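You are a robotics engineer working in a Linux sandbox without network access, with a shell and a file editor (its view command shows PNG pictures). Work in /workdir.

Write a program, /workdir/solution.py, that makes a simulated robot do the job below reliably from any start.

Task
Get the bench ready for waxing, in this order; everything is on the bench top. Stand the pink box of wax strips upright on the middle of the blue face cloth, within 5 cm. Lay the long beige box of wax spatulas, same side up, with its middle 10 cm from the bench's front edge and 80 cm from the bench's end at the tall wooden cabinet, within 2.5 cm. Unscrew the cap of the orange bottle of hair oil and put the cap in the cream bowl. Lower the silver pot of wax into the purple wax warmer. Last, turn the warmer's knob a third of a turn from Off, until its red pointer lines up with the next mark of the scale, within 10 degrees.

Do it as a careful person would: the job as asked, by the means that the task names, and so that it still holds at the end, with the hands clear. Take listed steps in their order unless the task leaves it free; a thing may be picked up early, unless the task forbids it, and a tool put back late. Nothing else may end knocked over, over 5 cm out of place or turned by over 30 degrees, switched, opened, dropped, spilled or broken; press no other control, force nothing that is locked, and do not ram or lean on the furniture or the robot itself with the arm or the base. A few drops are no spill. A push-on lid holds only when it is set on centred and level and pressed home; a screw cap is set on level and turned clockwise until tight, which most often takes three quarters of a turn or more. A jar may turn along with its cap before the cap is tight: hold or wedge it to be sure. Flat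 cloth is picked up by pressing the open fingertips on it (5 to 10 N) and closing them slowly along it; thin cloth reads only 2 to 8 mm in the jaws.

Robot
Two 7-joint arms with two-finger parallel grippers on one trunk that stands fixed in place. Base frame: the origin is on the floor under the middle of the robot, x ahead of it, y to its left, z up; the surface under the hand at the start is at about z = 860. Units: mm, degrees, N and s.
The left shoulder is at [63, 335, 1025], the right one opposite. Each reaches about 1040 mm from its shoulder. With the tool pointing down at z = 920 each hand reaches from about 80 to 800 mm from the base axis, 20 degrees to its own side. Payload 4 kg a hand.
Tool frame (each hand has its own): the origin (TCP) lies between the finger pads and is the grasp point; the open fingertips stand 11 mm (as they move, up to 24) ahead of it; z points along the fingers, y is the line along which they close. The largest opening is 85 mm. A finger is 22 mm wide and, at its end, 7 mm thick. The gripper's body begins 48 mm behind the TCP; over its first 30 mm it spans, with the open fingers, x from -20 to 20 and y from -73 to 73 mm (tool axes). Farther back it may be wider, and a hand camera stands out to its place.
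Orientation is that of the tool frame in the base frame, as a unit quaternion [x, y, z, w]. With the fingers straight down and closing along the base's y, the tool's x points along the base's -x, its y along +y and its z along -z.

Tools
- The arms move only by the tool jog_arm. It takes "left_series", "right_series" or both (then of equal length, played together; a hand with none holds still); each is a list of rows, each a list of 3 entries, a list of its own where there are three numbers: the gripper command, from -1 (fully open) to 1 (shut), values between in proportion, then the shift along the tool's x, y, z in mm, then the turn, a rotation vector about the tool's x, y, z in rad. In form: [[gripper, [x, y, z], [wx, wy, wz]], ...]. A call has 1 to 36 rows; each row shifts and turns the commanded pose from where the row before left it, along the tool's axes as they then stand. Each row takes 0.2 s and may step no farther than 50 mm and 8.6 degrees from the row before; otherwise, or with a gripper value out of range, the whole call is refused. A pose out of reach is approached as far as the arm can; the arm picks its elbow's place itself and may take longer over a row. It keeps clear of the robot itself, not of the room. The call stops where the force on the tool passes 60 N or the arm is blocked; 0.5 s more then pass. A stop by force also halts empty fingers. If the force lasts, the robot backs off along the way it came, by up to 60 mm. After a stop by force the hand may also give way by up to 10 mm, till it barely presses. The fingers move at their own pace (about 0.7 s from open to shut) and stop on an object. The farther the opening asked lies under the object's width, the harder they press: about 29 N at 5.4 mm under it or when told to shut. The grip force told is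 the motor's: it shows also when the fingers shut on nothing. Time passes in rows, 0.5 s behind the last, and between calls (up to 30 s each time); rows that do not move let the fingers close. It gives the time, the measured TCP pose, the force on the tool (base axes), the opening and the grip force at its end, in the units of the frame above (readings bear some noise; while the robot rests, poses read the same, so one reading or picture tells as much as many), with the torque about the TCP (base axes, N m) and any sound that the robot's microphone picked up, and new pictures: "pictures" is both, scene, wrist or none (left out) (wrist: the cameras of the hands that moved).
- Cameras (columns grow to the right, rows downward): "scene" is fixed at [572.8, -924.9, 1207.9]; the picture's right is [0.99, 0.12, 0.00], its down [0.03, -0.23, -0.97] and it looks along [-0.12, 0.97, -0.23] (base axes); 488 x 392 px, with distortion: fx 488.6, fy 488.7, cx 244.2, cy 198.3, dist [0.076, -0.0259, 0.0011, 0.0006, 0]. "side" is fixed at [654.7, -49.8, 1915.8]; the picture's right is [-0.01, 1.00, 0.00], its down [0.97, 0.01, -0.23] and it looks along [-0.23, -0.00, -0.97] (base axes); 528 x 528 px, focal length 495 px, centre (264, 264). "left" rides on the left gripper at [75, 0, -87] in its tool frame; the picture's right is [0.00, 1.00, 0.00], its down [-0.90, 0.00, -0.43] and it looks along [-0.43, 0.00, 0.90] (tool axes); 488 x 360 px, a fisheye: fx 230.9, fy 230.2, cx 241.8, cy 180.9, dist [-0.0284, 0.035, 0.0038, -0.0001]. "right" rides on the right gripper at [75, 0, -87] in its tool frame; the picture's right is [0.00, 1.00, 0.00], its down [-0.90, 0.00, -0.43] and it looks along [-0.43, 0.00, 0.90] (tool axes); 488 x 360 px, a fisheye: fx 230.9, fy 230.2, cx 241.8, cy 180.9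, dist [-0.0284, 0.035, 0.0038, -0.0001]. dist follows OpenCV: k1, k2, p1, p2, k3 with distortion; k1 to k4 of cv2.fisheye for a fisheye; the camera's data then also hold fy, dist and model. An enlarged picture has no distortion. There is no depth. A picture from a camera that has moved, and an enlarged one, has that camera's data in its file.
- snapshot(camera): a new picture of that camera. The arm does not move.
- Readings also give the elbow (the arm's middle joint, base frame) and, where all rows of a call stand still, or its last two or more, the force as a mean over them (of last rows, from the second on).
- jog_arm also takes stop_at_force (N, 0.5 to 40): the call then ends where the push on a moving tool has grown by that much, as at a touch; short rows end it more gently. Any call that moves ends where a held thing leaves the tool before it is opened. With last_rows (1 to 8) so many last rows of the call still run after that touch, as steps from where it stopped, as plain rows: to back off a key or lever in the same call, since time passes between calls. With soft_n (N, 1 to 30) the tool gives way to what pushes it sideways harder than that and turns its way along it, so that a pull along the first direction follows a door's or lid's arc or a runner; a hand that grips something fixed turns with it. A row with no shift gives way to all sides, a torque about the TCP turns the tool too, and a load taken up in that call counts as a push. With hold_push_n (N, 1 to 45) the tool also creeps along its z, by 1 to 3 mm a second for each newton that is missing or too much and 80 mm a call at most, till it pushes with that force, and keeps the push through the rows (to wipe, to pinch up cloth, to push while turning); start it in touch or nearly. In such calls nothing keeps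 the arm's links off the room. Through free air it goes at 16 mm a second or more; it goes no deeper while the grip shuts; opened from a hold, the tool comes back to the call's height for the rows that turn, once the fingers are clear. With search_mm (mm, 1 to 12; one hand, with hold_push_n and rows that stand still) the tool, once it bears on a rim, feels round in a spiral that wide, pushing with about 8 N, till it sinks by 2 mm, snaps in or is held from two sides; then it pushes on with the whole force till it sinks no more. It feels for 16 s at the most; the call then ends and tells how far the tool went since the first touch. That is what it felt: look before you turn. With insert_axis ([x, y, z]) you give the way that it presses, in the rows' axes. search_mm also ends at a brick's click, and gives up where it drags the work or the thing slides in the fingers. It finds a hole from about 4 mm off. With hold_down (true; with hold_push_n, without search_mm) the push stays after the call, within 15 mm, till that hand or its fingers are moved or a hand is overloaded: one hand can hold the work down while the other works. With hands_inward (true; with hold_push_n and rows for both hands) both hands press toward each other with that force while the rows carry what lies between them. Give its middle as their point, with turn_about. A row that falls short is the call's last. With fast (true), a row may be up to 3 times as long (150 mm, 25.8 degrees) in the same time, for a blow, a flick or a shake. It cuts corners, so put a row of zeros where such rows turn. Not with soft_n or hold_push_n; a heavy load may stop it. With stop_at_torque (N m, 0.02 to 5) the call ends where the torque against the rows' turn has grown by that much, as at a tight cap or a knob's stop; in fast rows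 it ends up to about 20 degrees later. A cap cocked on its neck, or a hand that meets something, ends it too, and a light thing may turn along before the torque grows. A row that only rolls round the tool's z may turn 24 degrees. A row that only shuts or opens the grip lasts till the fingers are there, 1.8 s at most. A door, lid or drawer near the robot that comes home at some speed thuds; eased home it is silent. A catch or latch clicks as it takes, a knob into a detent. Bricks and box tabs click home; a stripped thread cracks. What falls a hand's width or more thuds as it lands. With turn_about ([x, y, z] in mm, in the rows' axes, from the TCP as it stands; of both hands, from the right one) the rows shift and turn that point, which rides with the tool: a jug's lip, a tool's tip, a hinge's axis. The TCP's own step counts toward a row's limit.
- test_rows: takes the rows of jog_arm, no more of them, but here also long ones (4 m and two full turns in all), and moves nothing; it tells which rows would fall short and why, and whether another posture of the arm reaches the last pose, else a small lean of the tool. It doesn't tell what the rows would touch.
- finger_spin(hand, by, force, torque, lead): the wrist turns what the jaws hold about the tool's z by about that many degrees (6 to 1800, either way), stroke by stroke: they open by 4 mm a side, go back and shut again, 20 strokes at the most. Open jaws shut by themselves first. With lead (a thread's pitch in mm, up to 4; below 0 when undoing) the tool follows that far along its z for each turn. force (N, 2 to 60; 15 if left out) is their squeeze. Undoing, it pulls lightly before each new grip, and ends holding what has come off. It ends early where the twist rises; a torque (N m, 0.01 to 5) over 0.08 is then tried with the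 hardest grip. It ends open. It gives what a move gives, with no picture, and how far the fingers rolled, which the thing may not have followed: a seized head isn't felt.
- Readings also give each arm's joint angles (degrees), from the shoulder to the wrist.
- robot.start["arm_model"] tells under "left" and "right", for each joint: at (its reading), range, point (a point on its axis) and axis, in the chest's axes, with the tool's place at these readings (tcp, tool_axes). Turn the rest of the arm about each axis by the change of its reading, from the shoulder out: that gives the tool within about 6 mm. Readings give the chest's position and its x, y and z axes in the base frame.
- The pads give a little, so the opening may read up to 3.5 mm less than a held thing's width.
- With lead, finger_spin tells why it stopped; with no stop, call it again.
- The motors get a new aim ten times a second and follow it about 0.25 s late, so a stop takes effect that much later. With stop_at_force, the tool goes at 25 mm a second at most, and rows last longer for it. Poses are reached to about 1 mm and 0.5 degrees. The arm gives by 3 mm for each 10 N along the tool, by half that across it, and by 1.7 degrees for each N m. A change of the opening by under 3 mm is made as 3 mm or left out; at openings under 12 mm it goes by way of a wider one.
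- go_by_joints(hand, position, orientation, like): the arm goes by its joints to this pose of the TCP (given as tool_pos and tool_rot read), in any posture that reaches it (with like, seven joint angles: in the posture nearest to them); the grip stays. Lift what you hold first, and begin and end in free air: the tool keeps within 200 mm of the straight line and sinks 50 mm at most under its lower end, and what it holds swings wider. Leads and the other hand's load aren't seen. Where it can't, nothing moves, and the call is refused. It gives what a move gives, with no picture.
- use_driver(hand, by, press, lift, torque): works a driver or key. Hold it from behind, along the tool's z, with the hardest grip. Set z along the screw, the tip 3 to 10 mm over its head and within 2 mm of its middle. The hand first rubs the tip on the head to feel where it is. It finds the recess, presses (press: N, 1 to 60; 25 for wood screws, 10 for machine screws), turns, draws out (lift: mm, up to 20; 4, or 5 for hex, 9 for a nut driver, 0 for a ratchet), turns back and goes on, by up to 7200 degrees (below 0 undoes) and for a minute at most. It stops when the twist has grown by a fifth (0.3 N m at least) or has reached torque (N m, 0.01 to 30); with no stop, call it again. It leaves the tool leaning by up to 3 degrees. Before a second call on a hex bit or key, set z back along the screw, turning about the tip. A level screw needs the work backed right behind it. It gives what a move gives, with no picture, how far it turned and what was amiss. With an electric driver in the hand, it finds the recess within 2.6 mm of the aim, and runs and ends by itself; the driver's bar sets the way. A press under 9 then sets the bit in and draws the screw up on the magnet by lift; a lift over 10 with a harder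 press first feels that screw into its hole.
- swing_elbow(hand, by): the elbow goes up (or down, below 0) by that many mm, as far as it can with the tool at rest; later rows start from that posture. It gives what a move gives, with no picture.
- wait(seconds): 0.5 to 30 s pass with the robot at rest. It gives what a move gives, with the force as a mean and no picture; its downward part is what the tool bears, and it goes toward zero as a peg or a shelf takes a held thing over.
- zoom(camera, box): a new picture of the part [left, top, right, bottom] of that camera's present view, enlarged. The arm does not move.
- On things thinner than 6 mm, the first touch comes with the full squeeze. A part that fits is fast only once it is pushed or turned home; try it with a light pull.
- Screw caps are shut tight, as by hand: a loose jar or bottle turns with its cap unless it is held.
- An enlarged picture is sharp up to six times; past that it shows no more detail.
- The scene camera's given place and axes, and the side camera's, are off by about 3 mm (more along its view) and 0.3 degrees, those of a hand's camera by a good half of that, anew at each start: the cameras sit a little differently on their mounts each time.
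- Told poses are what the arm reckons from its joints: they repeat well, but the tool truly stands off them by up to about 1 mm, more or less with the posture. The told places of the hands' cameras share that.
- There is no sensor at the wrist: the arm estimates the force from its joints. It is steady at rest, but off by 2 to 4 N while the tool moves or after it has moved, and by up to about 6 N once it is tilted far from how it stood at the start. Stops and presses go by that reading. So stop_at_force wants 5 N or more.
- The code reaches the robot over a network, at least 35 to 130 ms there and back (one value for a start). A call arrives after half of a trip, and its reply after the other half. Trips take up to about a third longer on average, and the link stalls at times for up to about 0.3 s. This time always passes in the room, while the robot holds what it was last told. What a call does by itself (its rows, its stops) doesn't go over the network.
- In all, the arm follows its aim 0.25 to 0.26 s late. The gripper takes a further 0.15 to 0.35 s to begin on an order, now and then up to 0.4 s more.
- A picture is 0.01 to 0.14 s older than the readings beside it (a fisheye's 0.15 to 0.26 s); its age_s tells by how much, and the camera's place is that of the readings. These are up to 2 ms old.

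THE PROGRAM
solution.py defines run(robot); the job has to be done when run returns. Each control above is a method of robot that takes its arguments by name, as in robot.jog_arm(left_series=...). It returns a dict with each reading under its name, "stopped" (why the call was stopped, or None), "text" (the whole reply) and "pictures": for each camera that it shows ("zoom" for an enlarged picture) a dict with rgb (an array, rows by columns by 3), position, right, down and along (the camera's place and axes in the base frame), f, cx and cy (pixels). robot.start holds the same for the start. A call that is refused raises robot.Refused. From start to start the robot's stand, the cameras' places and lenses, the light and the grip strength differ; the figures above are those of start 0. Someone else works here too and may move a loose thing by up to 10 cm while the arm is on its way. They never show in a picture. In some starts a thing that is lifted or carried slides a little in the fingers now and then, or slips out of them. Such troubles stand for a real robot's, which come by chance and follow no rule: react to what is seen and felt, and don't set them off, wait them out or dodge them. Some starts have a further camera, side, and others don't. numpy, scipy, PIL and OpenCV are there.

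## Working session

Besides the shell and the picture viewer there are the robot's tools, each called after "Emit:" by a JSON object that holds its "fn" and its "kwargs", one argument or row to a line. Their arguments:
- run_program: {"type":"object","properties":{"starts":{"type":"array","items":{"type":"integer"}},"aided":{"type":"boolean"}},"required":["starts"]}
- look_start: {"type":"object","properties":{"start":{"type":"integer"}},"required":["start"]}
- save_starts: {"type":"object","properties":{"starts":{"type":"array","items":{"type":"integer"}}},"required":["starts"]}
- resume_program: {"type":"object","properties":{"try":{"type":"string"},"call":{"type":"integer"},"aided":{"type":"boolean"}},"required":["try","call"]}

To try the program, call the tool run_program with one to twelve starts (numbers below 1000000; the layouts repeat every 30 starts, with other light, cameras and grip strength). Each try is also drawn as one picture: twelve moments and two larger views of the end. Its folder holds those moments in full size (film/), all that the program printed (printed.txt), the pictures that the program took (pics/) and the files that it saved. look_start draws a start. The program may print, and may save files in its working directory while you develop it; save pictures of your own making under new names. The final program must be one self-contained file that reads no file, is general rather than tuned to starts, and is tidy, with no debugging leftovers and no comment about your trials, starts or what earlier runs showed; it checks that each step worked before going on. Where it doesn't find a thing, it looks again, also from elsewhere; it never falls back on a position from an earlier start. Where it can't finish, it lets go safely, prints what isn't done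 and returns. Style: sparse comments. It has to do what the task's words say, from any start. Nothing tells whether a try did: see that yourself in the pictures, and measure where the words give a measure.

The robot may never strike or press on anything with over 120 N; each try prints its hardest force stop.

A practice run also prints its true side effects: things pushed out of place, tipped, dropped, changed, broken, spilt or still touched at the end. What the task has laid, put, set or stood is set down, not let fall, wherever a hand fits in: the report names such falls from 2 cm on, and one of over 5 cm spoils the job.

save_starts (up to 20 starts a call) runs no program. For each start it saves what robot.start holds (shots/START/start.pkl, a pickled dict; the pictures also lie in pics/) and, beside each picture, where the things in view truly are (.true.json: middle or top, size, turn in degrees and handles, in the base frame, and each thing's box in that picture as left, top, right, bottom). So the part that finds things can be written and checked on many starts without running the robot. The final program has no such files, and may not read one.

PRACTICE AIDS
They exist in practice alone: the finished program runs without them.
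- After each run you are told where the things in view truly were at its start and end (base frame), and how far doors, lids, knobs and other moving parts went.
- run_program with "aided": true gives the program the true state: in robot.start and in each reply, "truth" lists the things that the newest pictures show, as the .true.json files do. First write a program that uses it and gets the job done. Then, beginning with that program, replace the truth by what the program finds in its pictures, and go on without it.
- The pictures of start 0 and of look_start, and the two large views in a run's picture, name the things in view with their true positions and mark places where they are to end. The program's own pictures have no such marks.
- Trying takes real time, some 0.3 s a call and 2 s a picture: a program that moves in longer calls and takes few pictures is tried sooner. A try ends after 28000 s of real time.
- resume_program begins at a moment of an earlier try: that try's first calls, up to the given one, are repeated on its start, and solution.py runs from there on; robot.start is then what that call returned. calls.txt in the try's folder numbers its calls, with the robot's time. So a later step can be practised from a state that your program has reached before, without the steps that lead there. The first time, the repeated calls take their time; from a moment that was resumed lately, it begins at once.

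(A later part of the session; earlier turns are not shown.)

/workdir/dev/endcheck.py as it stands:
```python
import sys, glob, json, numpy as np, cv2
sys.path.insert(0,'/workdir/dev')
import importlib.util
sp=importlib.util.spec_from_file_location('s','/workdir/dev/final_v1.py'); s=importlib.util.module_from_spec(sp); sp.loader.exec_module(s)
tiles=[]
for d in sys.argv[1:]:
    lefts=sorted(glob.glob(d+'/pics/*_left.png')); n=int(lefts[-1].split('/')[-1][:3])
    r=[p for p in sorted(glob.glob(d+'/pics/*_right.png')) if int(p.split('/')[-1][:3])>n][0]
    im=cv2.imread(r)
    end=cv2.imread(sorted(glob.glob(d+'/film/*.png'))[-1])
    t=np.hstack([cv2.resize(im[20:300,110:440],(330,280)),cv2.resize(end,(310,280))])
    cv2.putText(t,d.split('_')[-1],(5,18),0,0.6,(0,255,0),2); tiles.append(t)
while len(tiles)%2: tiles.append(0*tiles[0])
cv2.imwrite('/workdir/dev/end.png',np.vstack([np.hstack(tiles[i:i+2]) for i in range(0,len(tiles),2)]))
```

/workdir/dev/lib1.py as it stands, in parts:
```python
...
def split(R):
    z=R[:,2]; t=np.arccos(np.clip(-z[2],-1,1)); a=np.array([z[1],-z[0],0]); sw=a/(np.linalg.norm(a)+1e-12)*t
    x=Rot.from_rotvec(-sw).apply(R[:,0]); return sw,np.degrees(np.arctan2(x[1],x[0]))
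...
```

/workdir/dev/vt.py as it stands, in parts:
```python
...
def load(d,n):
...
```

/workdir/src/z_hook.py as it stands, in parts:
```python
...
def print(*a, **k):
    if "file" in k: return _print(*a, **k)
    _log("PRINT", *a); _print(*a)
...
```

```bash
cd /workdir && md5sum solution.py dev/final_v1.py runs/015_start50/solution.py runs/014_start40/solution.py && python3 dev/endcheck.py runs/015_start* && for d in runs/014_start* runs/015_start*; do echo -n "$d: "; python3 - "$d" <<'E'
import sys
L=[l.split() for l in open(sys.argv[1]+'/calls.txt') if l.strip()]
c={'jog_arm':'j','snapshot':'S','zoom':'Z','finger_spin':'F','go_by_joints':'G'}
s=''.join(c.get(l[3],'?') for l in L if len(l)>3)
print(s)
E
done
```

```text
59c03d8117e6c2036e8fdd20b1c9022b  solution.py
59c03d8117e6c2036e8fdd20b1c9022b  dev/final_v1.py
59c03d8117e6c2036e8fdd20b1c9022b  runs/015_start50/solution.py
59c03d8117e6c2036e8fdd20b1c9022b  runs/014_start40/solution.py
runs/014_start40: jjjGjSSjSjjSjSjSjSjjjjjjjSjSjjjSjSjSjjjjjjjSjjSjjSSjSSjSSjjjZjZjjFjjjjjjjjjSjSjjjjjSjjjSSjjjSZjSjjSjjSjjSjjSjjjjjSSjjSSjjSjjjSjZjjjjjZjjjjZjjjjZjjZjj
runs/014_start41: jjjjSSjSjjSjSjSjSjjjjjjjSjSjjjSjSjSjjjjjjjSjjSjjSSjSSjSSjjjZjZjjFjjjjjjjjjSjSjjjjjSjjjSSjjjSZjSjjSjjSjjSjjSjjjjjSSjjSSjjSjjjSjZjjjjjZjjjjZjjjjZjjZjj
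runs/014_start42: jjjjSSjSjjSjSjSjSjjjjjjjSjSjjjSjSjSjjjjjjjSjjSjjSSjSSjSSjjjZjZjjFjjjjjjjjjSjSjjjjjSjjjSSjjjSZjSjjSjjSjjjjSSjjjSZjSjjSjjSjjSjjSjjjjjSSjjSSjjSjjjSjZjjjjjZjjjjZjjjjZjjZjj
runs/014_start43: jjjjSSjSjjSjSjSjSjjjjjjjjjSjSjjjSjSjSjjjjjjjjjSjjSjjSSjSSjSSjjjZjZjjFjjjjjjjjjSjSjjjjjSjjjSSjjjSZjSjjSjjSjjSjjSjjjjjSSjjSSjjSjjjSjZjjjjjZjjjjZjjjjZjjZjj
runs/014_start44: jjjjSSjSjjSjSjSjSjjjjjjjSjSjjjSjSjSjjjjjjjSjSjSjSjjjjjjjSjjSjjSSjSSjSSjjjZjZjjFjjjjjjjjjSjSjjjjjSjjjSSjjjSZjSjjSjjSjjSjjSjjjjjSSjjSSjjSjjjSjZjjjjjZjjjjZjjjjZjjZjj
runs/014_start45: jjjjSSjSjjSjSjSjSjjjjjjjSjSjjjSjSjSjjjjjjjSjjSjjSSjSSjSSjjjZjZjjFjjjjjjjjjSjSjjjjjSjjjSSjjjSZjSjjSjjSjjSjjSjjjjjSSjjSSjjSjjjSjZjjjjjZjjjjZjjjjZjjZjj
runs/014_start46: jGjjjSSjSjjSjSjSjSjjjjjjjSjSjjjjSjSjSjjjjjjjSjjSjjSSjSSjSSjjjZjZjjFjjjjjjjjjSjSjjjjjSjjjSSjjjSZjSjjSjjSjjSjjSjjjjjSSjjSSjjSjjjSjZjjjjjZjjjjZjjjjZjjZjj
runs/014_start47: jjjjSSjSjjSjSjSjSjjjjjjjjjSjSjjjSjSjjjSjjjSjSjSjjjjjjjjjSjjSjjSSjSSjSSjjjZjZjjFjjjjjjjjjSjSjjjjjSjjjSSjjjSZjSjjSjjSjjjjjjSSjjjSZjSjjSjjSjjSjjSjjjjjSSjjSSjjSjjjSjZjjjjjZjjjjZjjjjZjjZjj
runs/014_start48: jGjjjSSjSjjSjSjSjSjjjjjjjSjSjjjSjSjSjjjjjjjSjjSjjSSjSSjSSjjjZjZjjFjjjjjjjjjSjSjjjjjSjjjSSjjjSZjSjjSjjSjjSjjSjjjjjSSjjSSjjSjjjSjZjjjjjZjjjjZjjjjZjjZjj
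runs/014_start49: jjjjSSjSjjSjSjSjSjjjjjjjSjSjjjSjSjjjSjjjSjSjSjjjjjjjSjjSjjSSjSSjSSjjjZjZjjFjjjjjjjjjSjSjjjjjSjjjSSjjjSZjSjjSjjSjjSjjSjjjjjSSjjSSjjSjjjSjZjjjjjZjjjjZjjjjZjjZjj
runs/015_start1061: jjjjSSjSjjSjSjSjSjjjjjjjSjSjjjSjSjSjjjjjjjSjjSjjSSjSSjSSjjjZjZjjFjjjjjjjjjSjSjjjjjSjjjSSjjjSZjSjjSjjSjjSjjSjjjjjSSjjSSjjSjjjSjZjjjjjZjjjjZjjjjZjjZjj
runs/015_start50: jGjjjSSjSjjSjSjSjSjjjjjjjjjSjSjjjSjSjSjjjjjjjjjSjSjSjSjjjjjjjjjSjjSjjSSjSSjSSjjjZjZjjFjjjjjjjjjSjSjjjjjSjjjSSjjjSZjSjjSjjSjjSjjSjjjjjSSjjSSjjSjjjSjZjjjjjZjjjjZjjjjZjjZjj
runs/015_start51: jjjjSSjSjjSjSjSjSjjjjjjjSjSjjjSjSjSjjjjjjjSjjSjjSSjSSjSSjjjZjZjjFjjjjjjjjjSjSjjjjjSjjjSSjjjSZjSjjSjjSjjjjjSSjjjSZjSjjSjjSjjSjjSjjjjjSSjjSSjjSjjjSjZjjjjjZjjjjZjjjjZjjZjj
runs/015_start52: jGjjjSSjSjjSjSjSjSjjjjjjjjjSjSjjjSjSjSjjjjjjjjjSjjSjjSSjSSjSSjjjZjZjjFjjjjjjjjjSjSjjjjjSjjjSSjjjSZjSjjSjjSjjSjjSjjjjjSSjjSSjjSjjjSjZjjjjjZjjjjZjjjjZjjZjj
runs/015_start53: jjjjSSjSjjSjSjSjSjjjjjjjSjSjjjSjSjjjSjjjSjSjSjjjjjjjjjSjjSjjSSjSSjSSjjjZjZjjFjjjjjjjjjSjSjjjjjSjjjSSjjjSZjSjjSjjSjjSjjSjjjjjSSjjSSjjSjjjSjZjjjjjZjjjjZjjjjZjjZjj
runs/015_start54: jGjjjSSjSjjSjSjSjSjjjjjjjjjSjSjjjSjSjSjjjjjjjjjSjSjSjjjjjjjjjSjjSjjSSjSSjSSjjjZjZjjFjjjjjjjjjSjSjjjjjSjjjSSjjjSZjSjjSjjSjjSjjSjjjjjSSjjSSjjSjjjSjZjjjjjZjjjjZjjjjZjjZjj
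runs/015_start55: jjjjSSjSjjSjSjSjSjjjjjjjjjSjSjjjSjSjSjjjjjjjjjSjjSjjSSjSSjSSjjjZjZjjFjjjjjjjjSjSjjjjjSjjjSSjjjSZjSjjSjjSjjSjjSjjjjjSSjjSSjjSjjjSjZjjjjjZjjjjZjjjjZjjZjj
runs/015_start56: jjjjSSjSjjSjSjSjSjjjjjjjjjSjSjjjSjSjSjjjjjjjSjSjSjSjjjjjjjSjjSjjSSjSSjSSjjjZjZjjFjjjjjjjjjSjSjjjjjSjjjSSjjjSZjSjjSjjSjjjjjjSSjjjSZjSjjSjjSjjSjjSjjjjjSSjjSSjjSjjjSjZjjjjjZjjjjZjjjjZjjZjj
runs/015_start57: jjjjSSjSjjSjSjSjSjjjjjjjjjSjSjjjSjSjSjjjjjjjSjjSjjSSjSSjSSjjjZjZjjFjjjjjjjjjSjSjjjjjSjjjSSjjjSZjSjjSjjSjjSjjSjjjjjSSjjSSjjSjjjSjZjjjjjZjjjjZjjjjZjjZjj
runs/015_start58: jjjjSSjSjjSjSjSjSjjjjjjjSjSjjjSjSjSjjjjjjjSjjSjjSSjSSjSSjjjZjZjjFjjjjjjjjjSjSjjjjjSjjjSSjjjSZjSjjSjjSjjSjjSjjjjjSSjjSSjjSjjjSjZjjjjjZjjjjZjjjjZjjZjj
runs/015_start59: jjjjSSjSjjSjSjSjSjjjjjjjSjSjjjSjSjSjjjjjjjSjjSjjSSjSSjSSjjjZjZjjFjjjjjjjjjSjSjjjjjSjjjSSjjjSZjSjjSjjSjjSjjSjjjjjSSjjSSjjSjjjSjZjjjjjZjjjjZjjjjZjjZjj
runs/015_start7322: jjjjSSjSjjSjSjSjSjjjjjjjSjSjjjSjSjSjjjjjjjSjjSjjSSjSSjSSjjjZjZjjFjjjjjjjjjSjSjjjjjSjjjSSjjjSZjSjjSjjSjjSjjSjjjjjSSjjSSjjSjjjSjZjjjjjZjjjjZjjjjZjjZjj
```

View /workdir/dev/end.png

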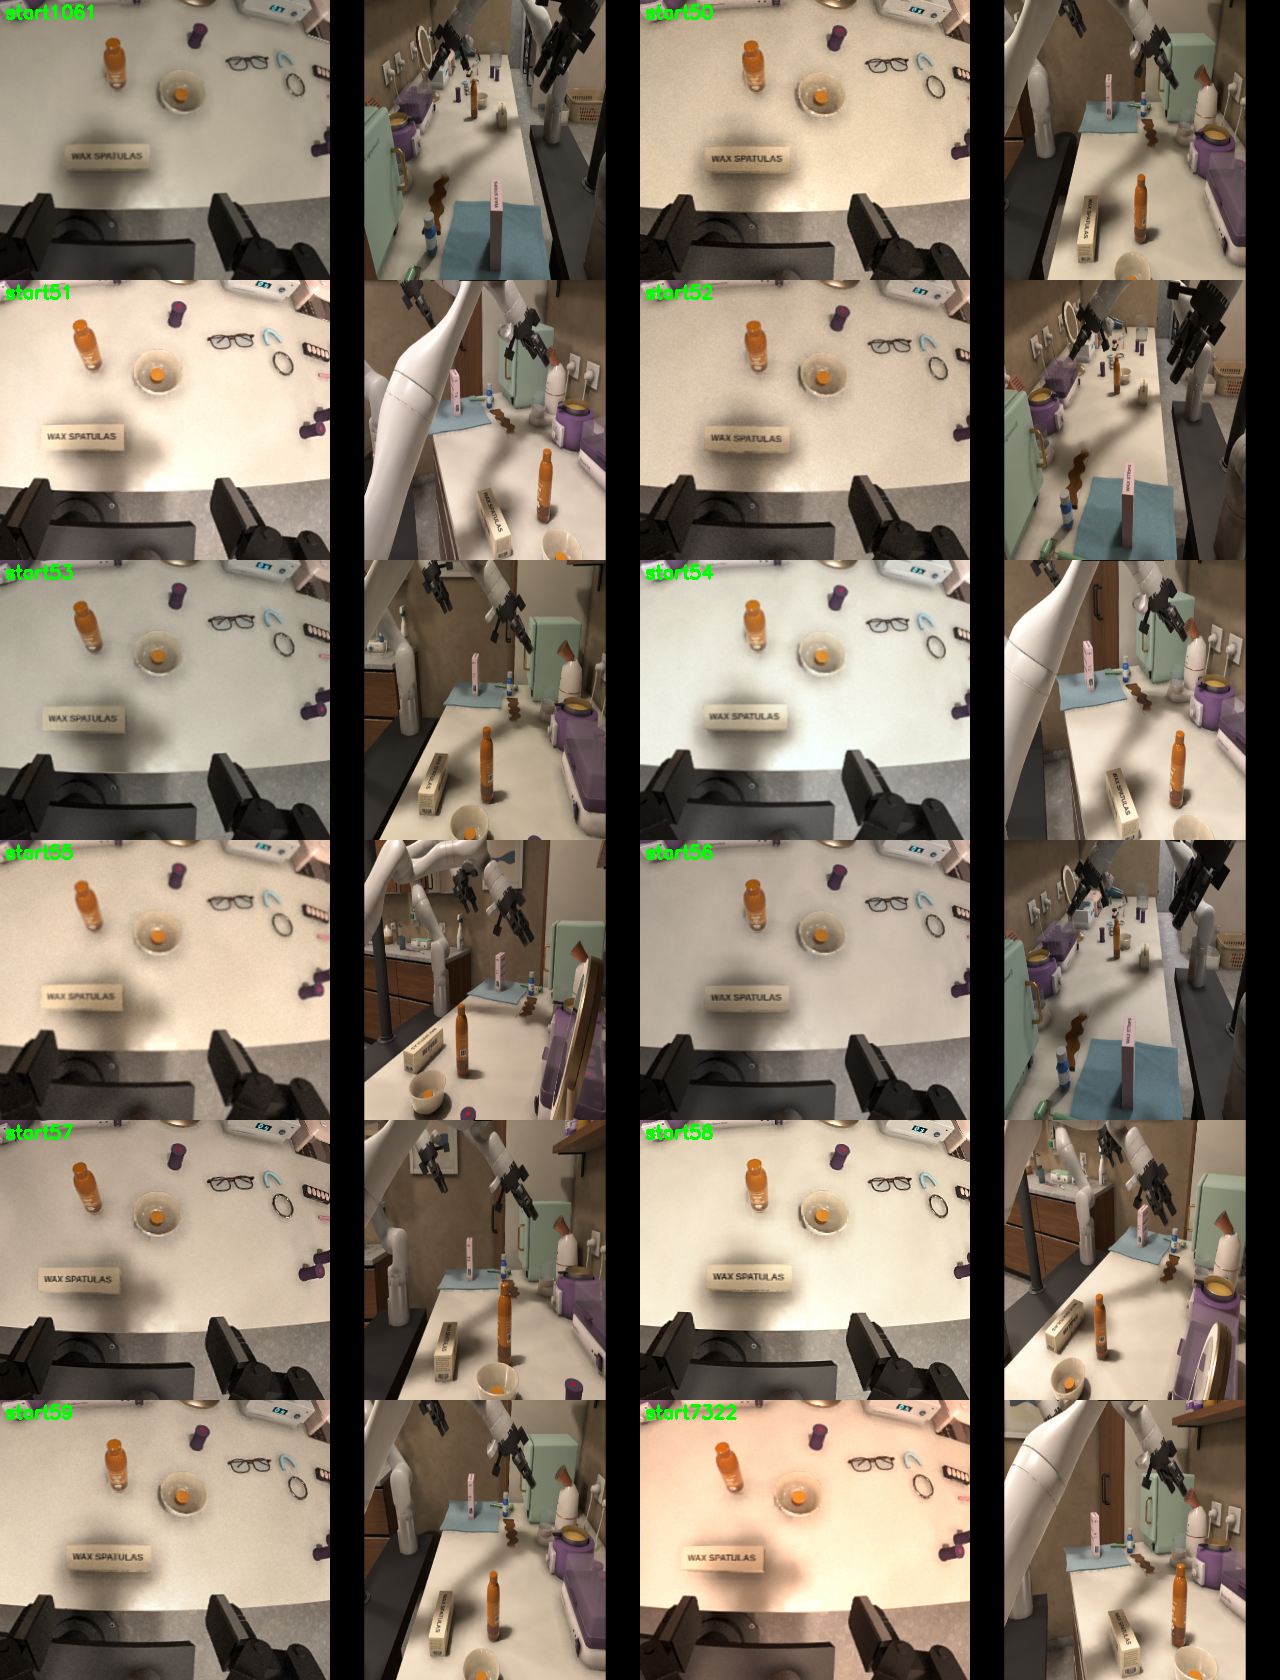

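```bash
cd /workdir && python3 - <<'E'
import glob, json, numpy as np, cv2
rows=[]
for d in ['runs/014_start44','runs/015_start50','runs/015_start54','runs/015_start56']:
    ps=[p for p in sorted(glob.glob(d+'/pics/*_right.png'))][3:9]
    row=[]
    for p in ps:
        im=cv2.resize(cv2.imread(p),(244,180)); j=json.load(open(p[:-3]+'json')) 
        pos=j.get('position') or j.get('pos')
        cv2.putText(im,d[-2:]+' '+p.split('/')[-1][:3]+' '+str([int(v) for v in pos]),(3,14),0,0.42,(0,120,0),1); row.append(im)
    rows.append(np.hstack(row))
ps=[p for p in sorted(glob.glob('runs/014_start42/pics/*_right.png')) if 110<int(p.split('/')[-1][:3])<145][:6]
row=[]
for p in ps:
    im=cv2.resize(cv2.imread(p),(244,180)); j=json.load(open(p[:-3]+'json')); pos=j.get('position') or j.get('pos')
    cv2.putText(im,'42 '+p.split('/')[-1][:3]+' '+str([int(v) for v in pos]),(3,14),0,0.42,(0,120,0),1); row.append(im)
while len(row)<6: row.append(0*row[0])
rows.append(np.hstack(row))
cv2.imwrite('dev/twice.png',np.vstack(rows))
E
```

```text
(no output)
```

View /workdir/dev/twice.png

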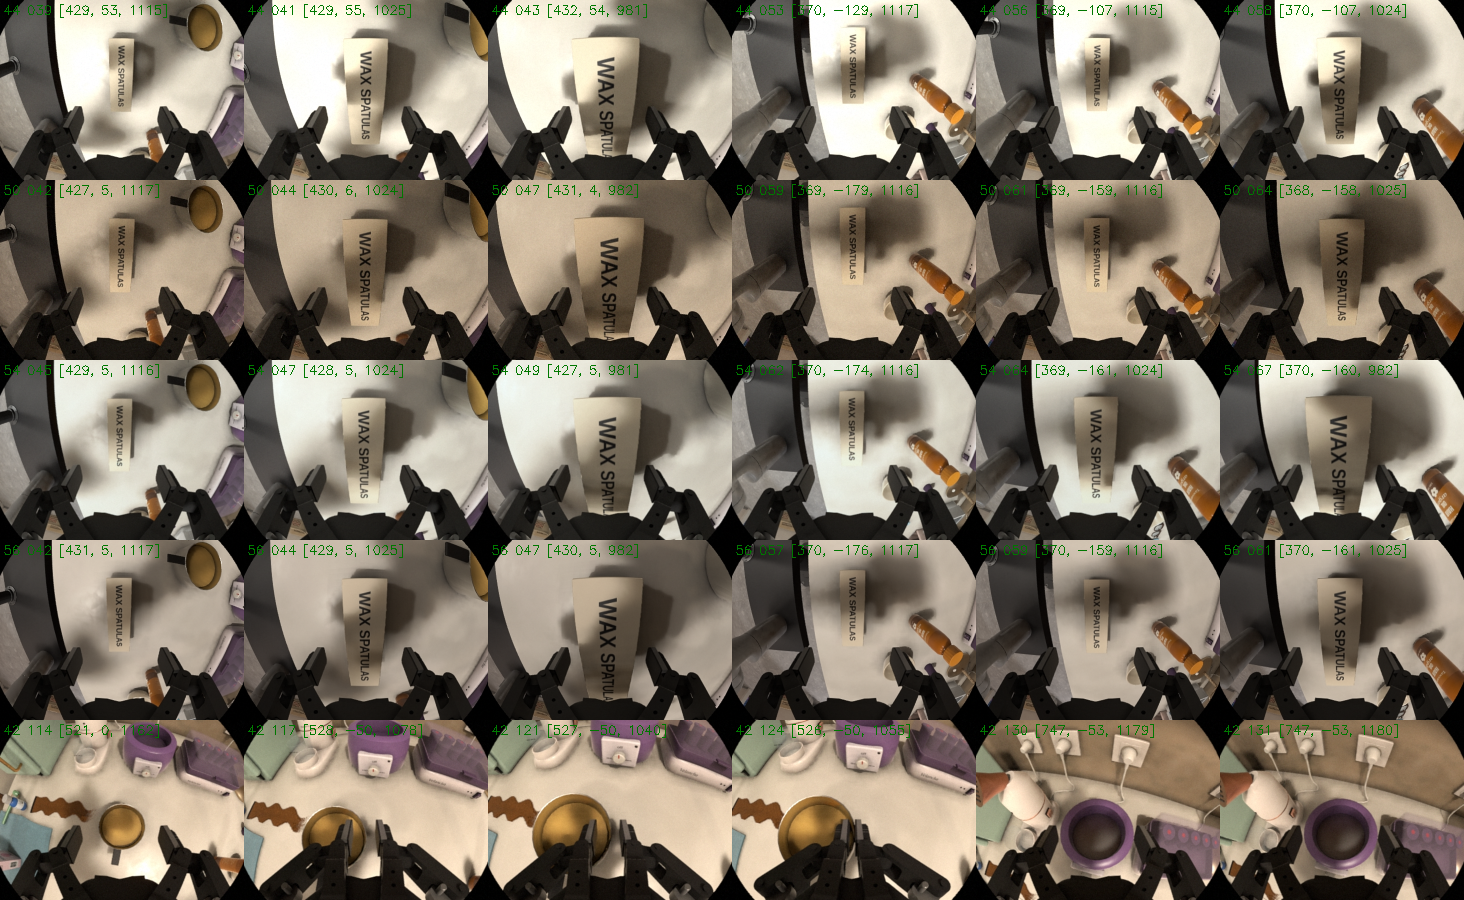

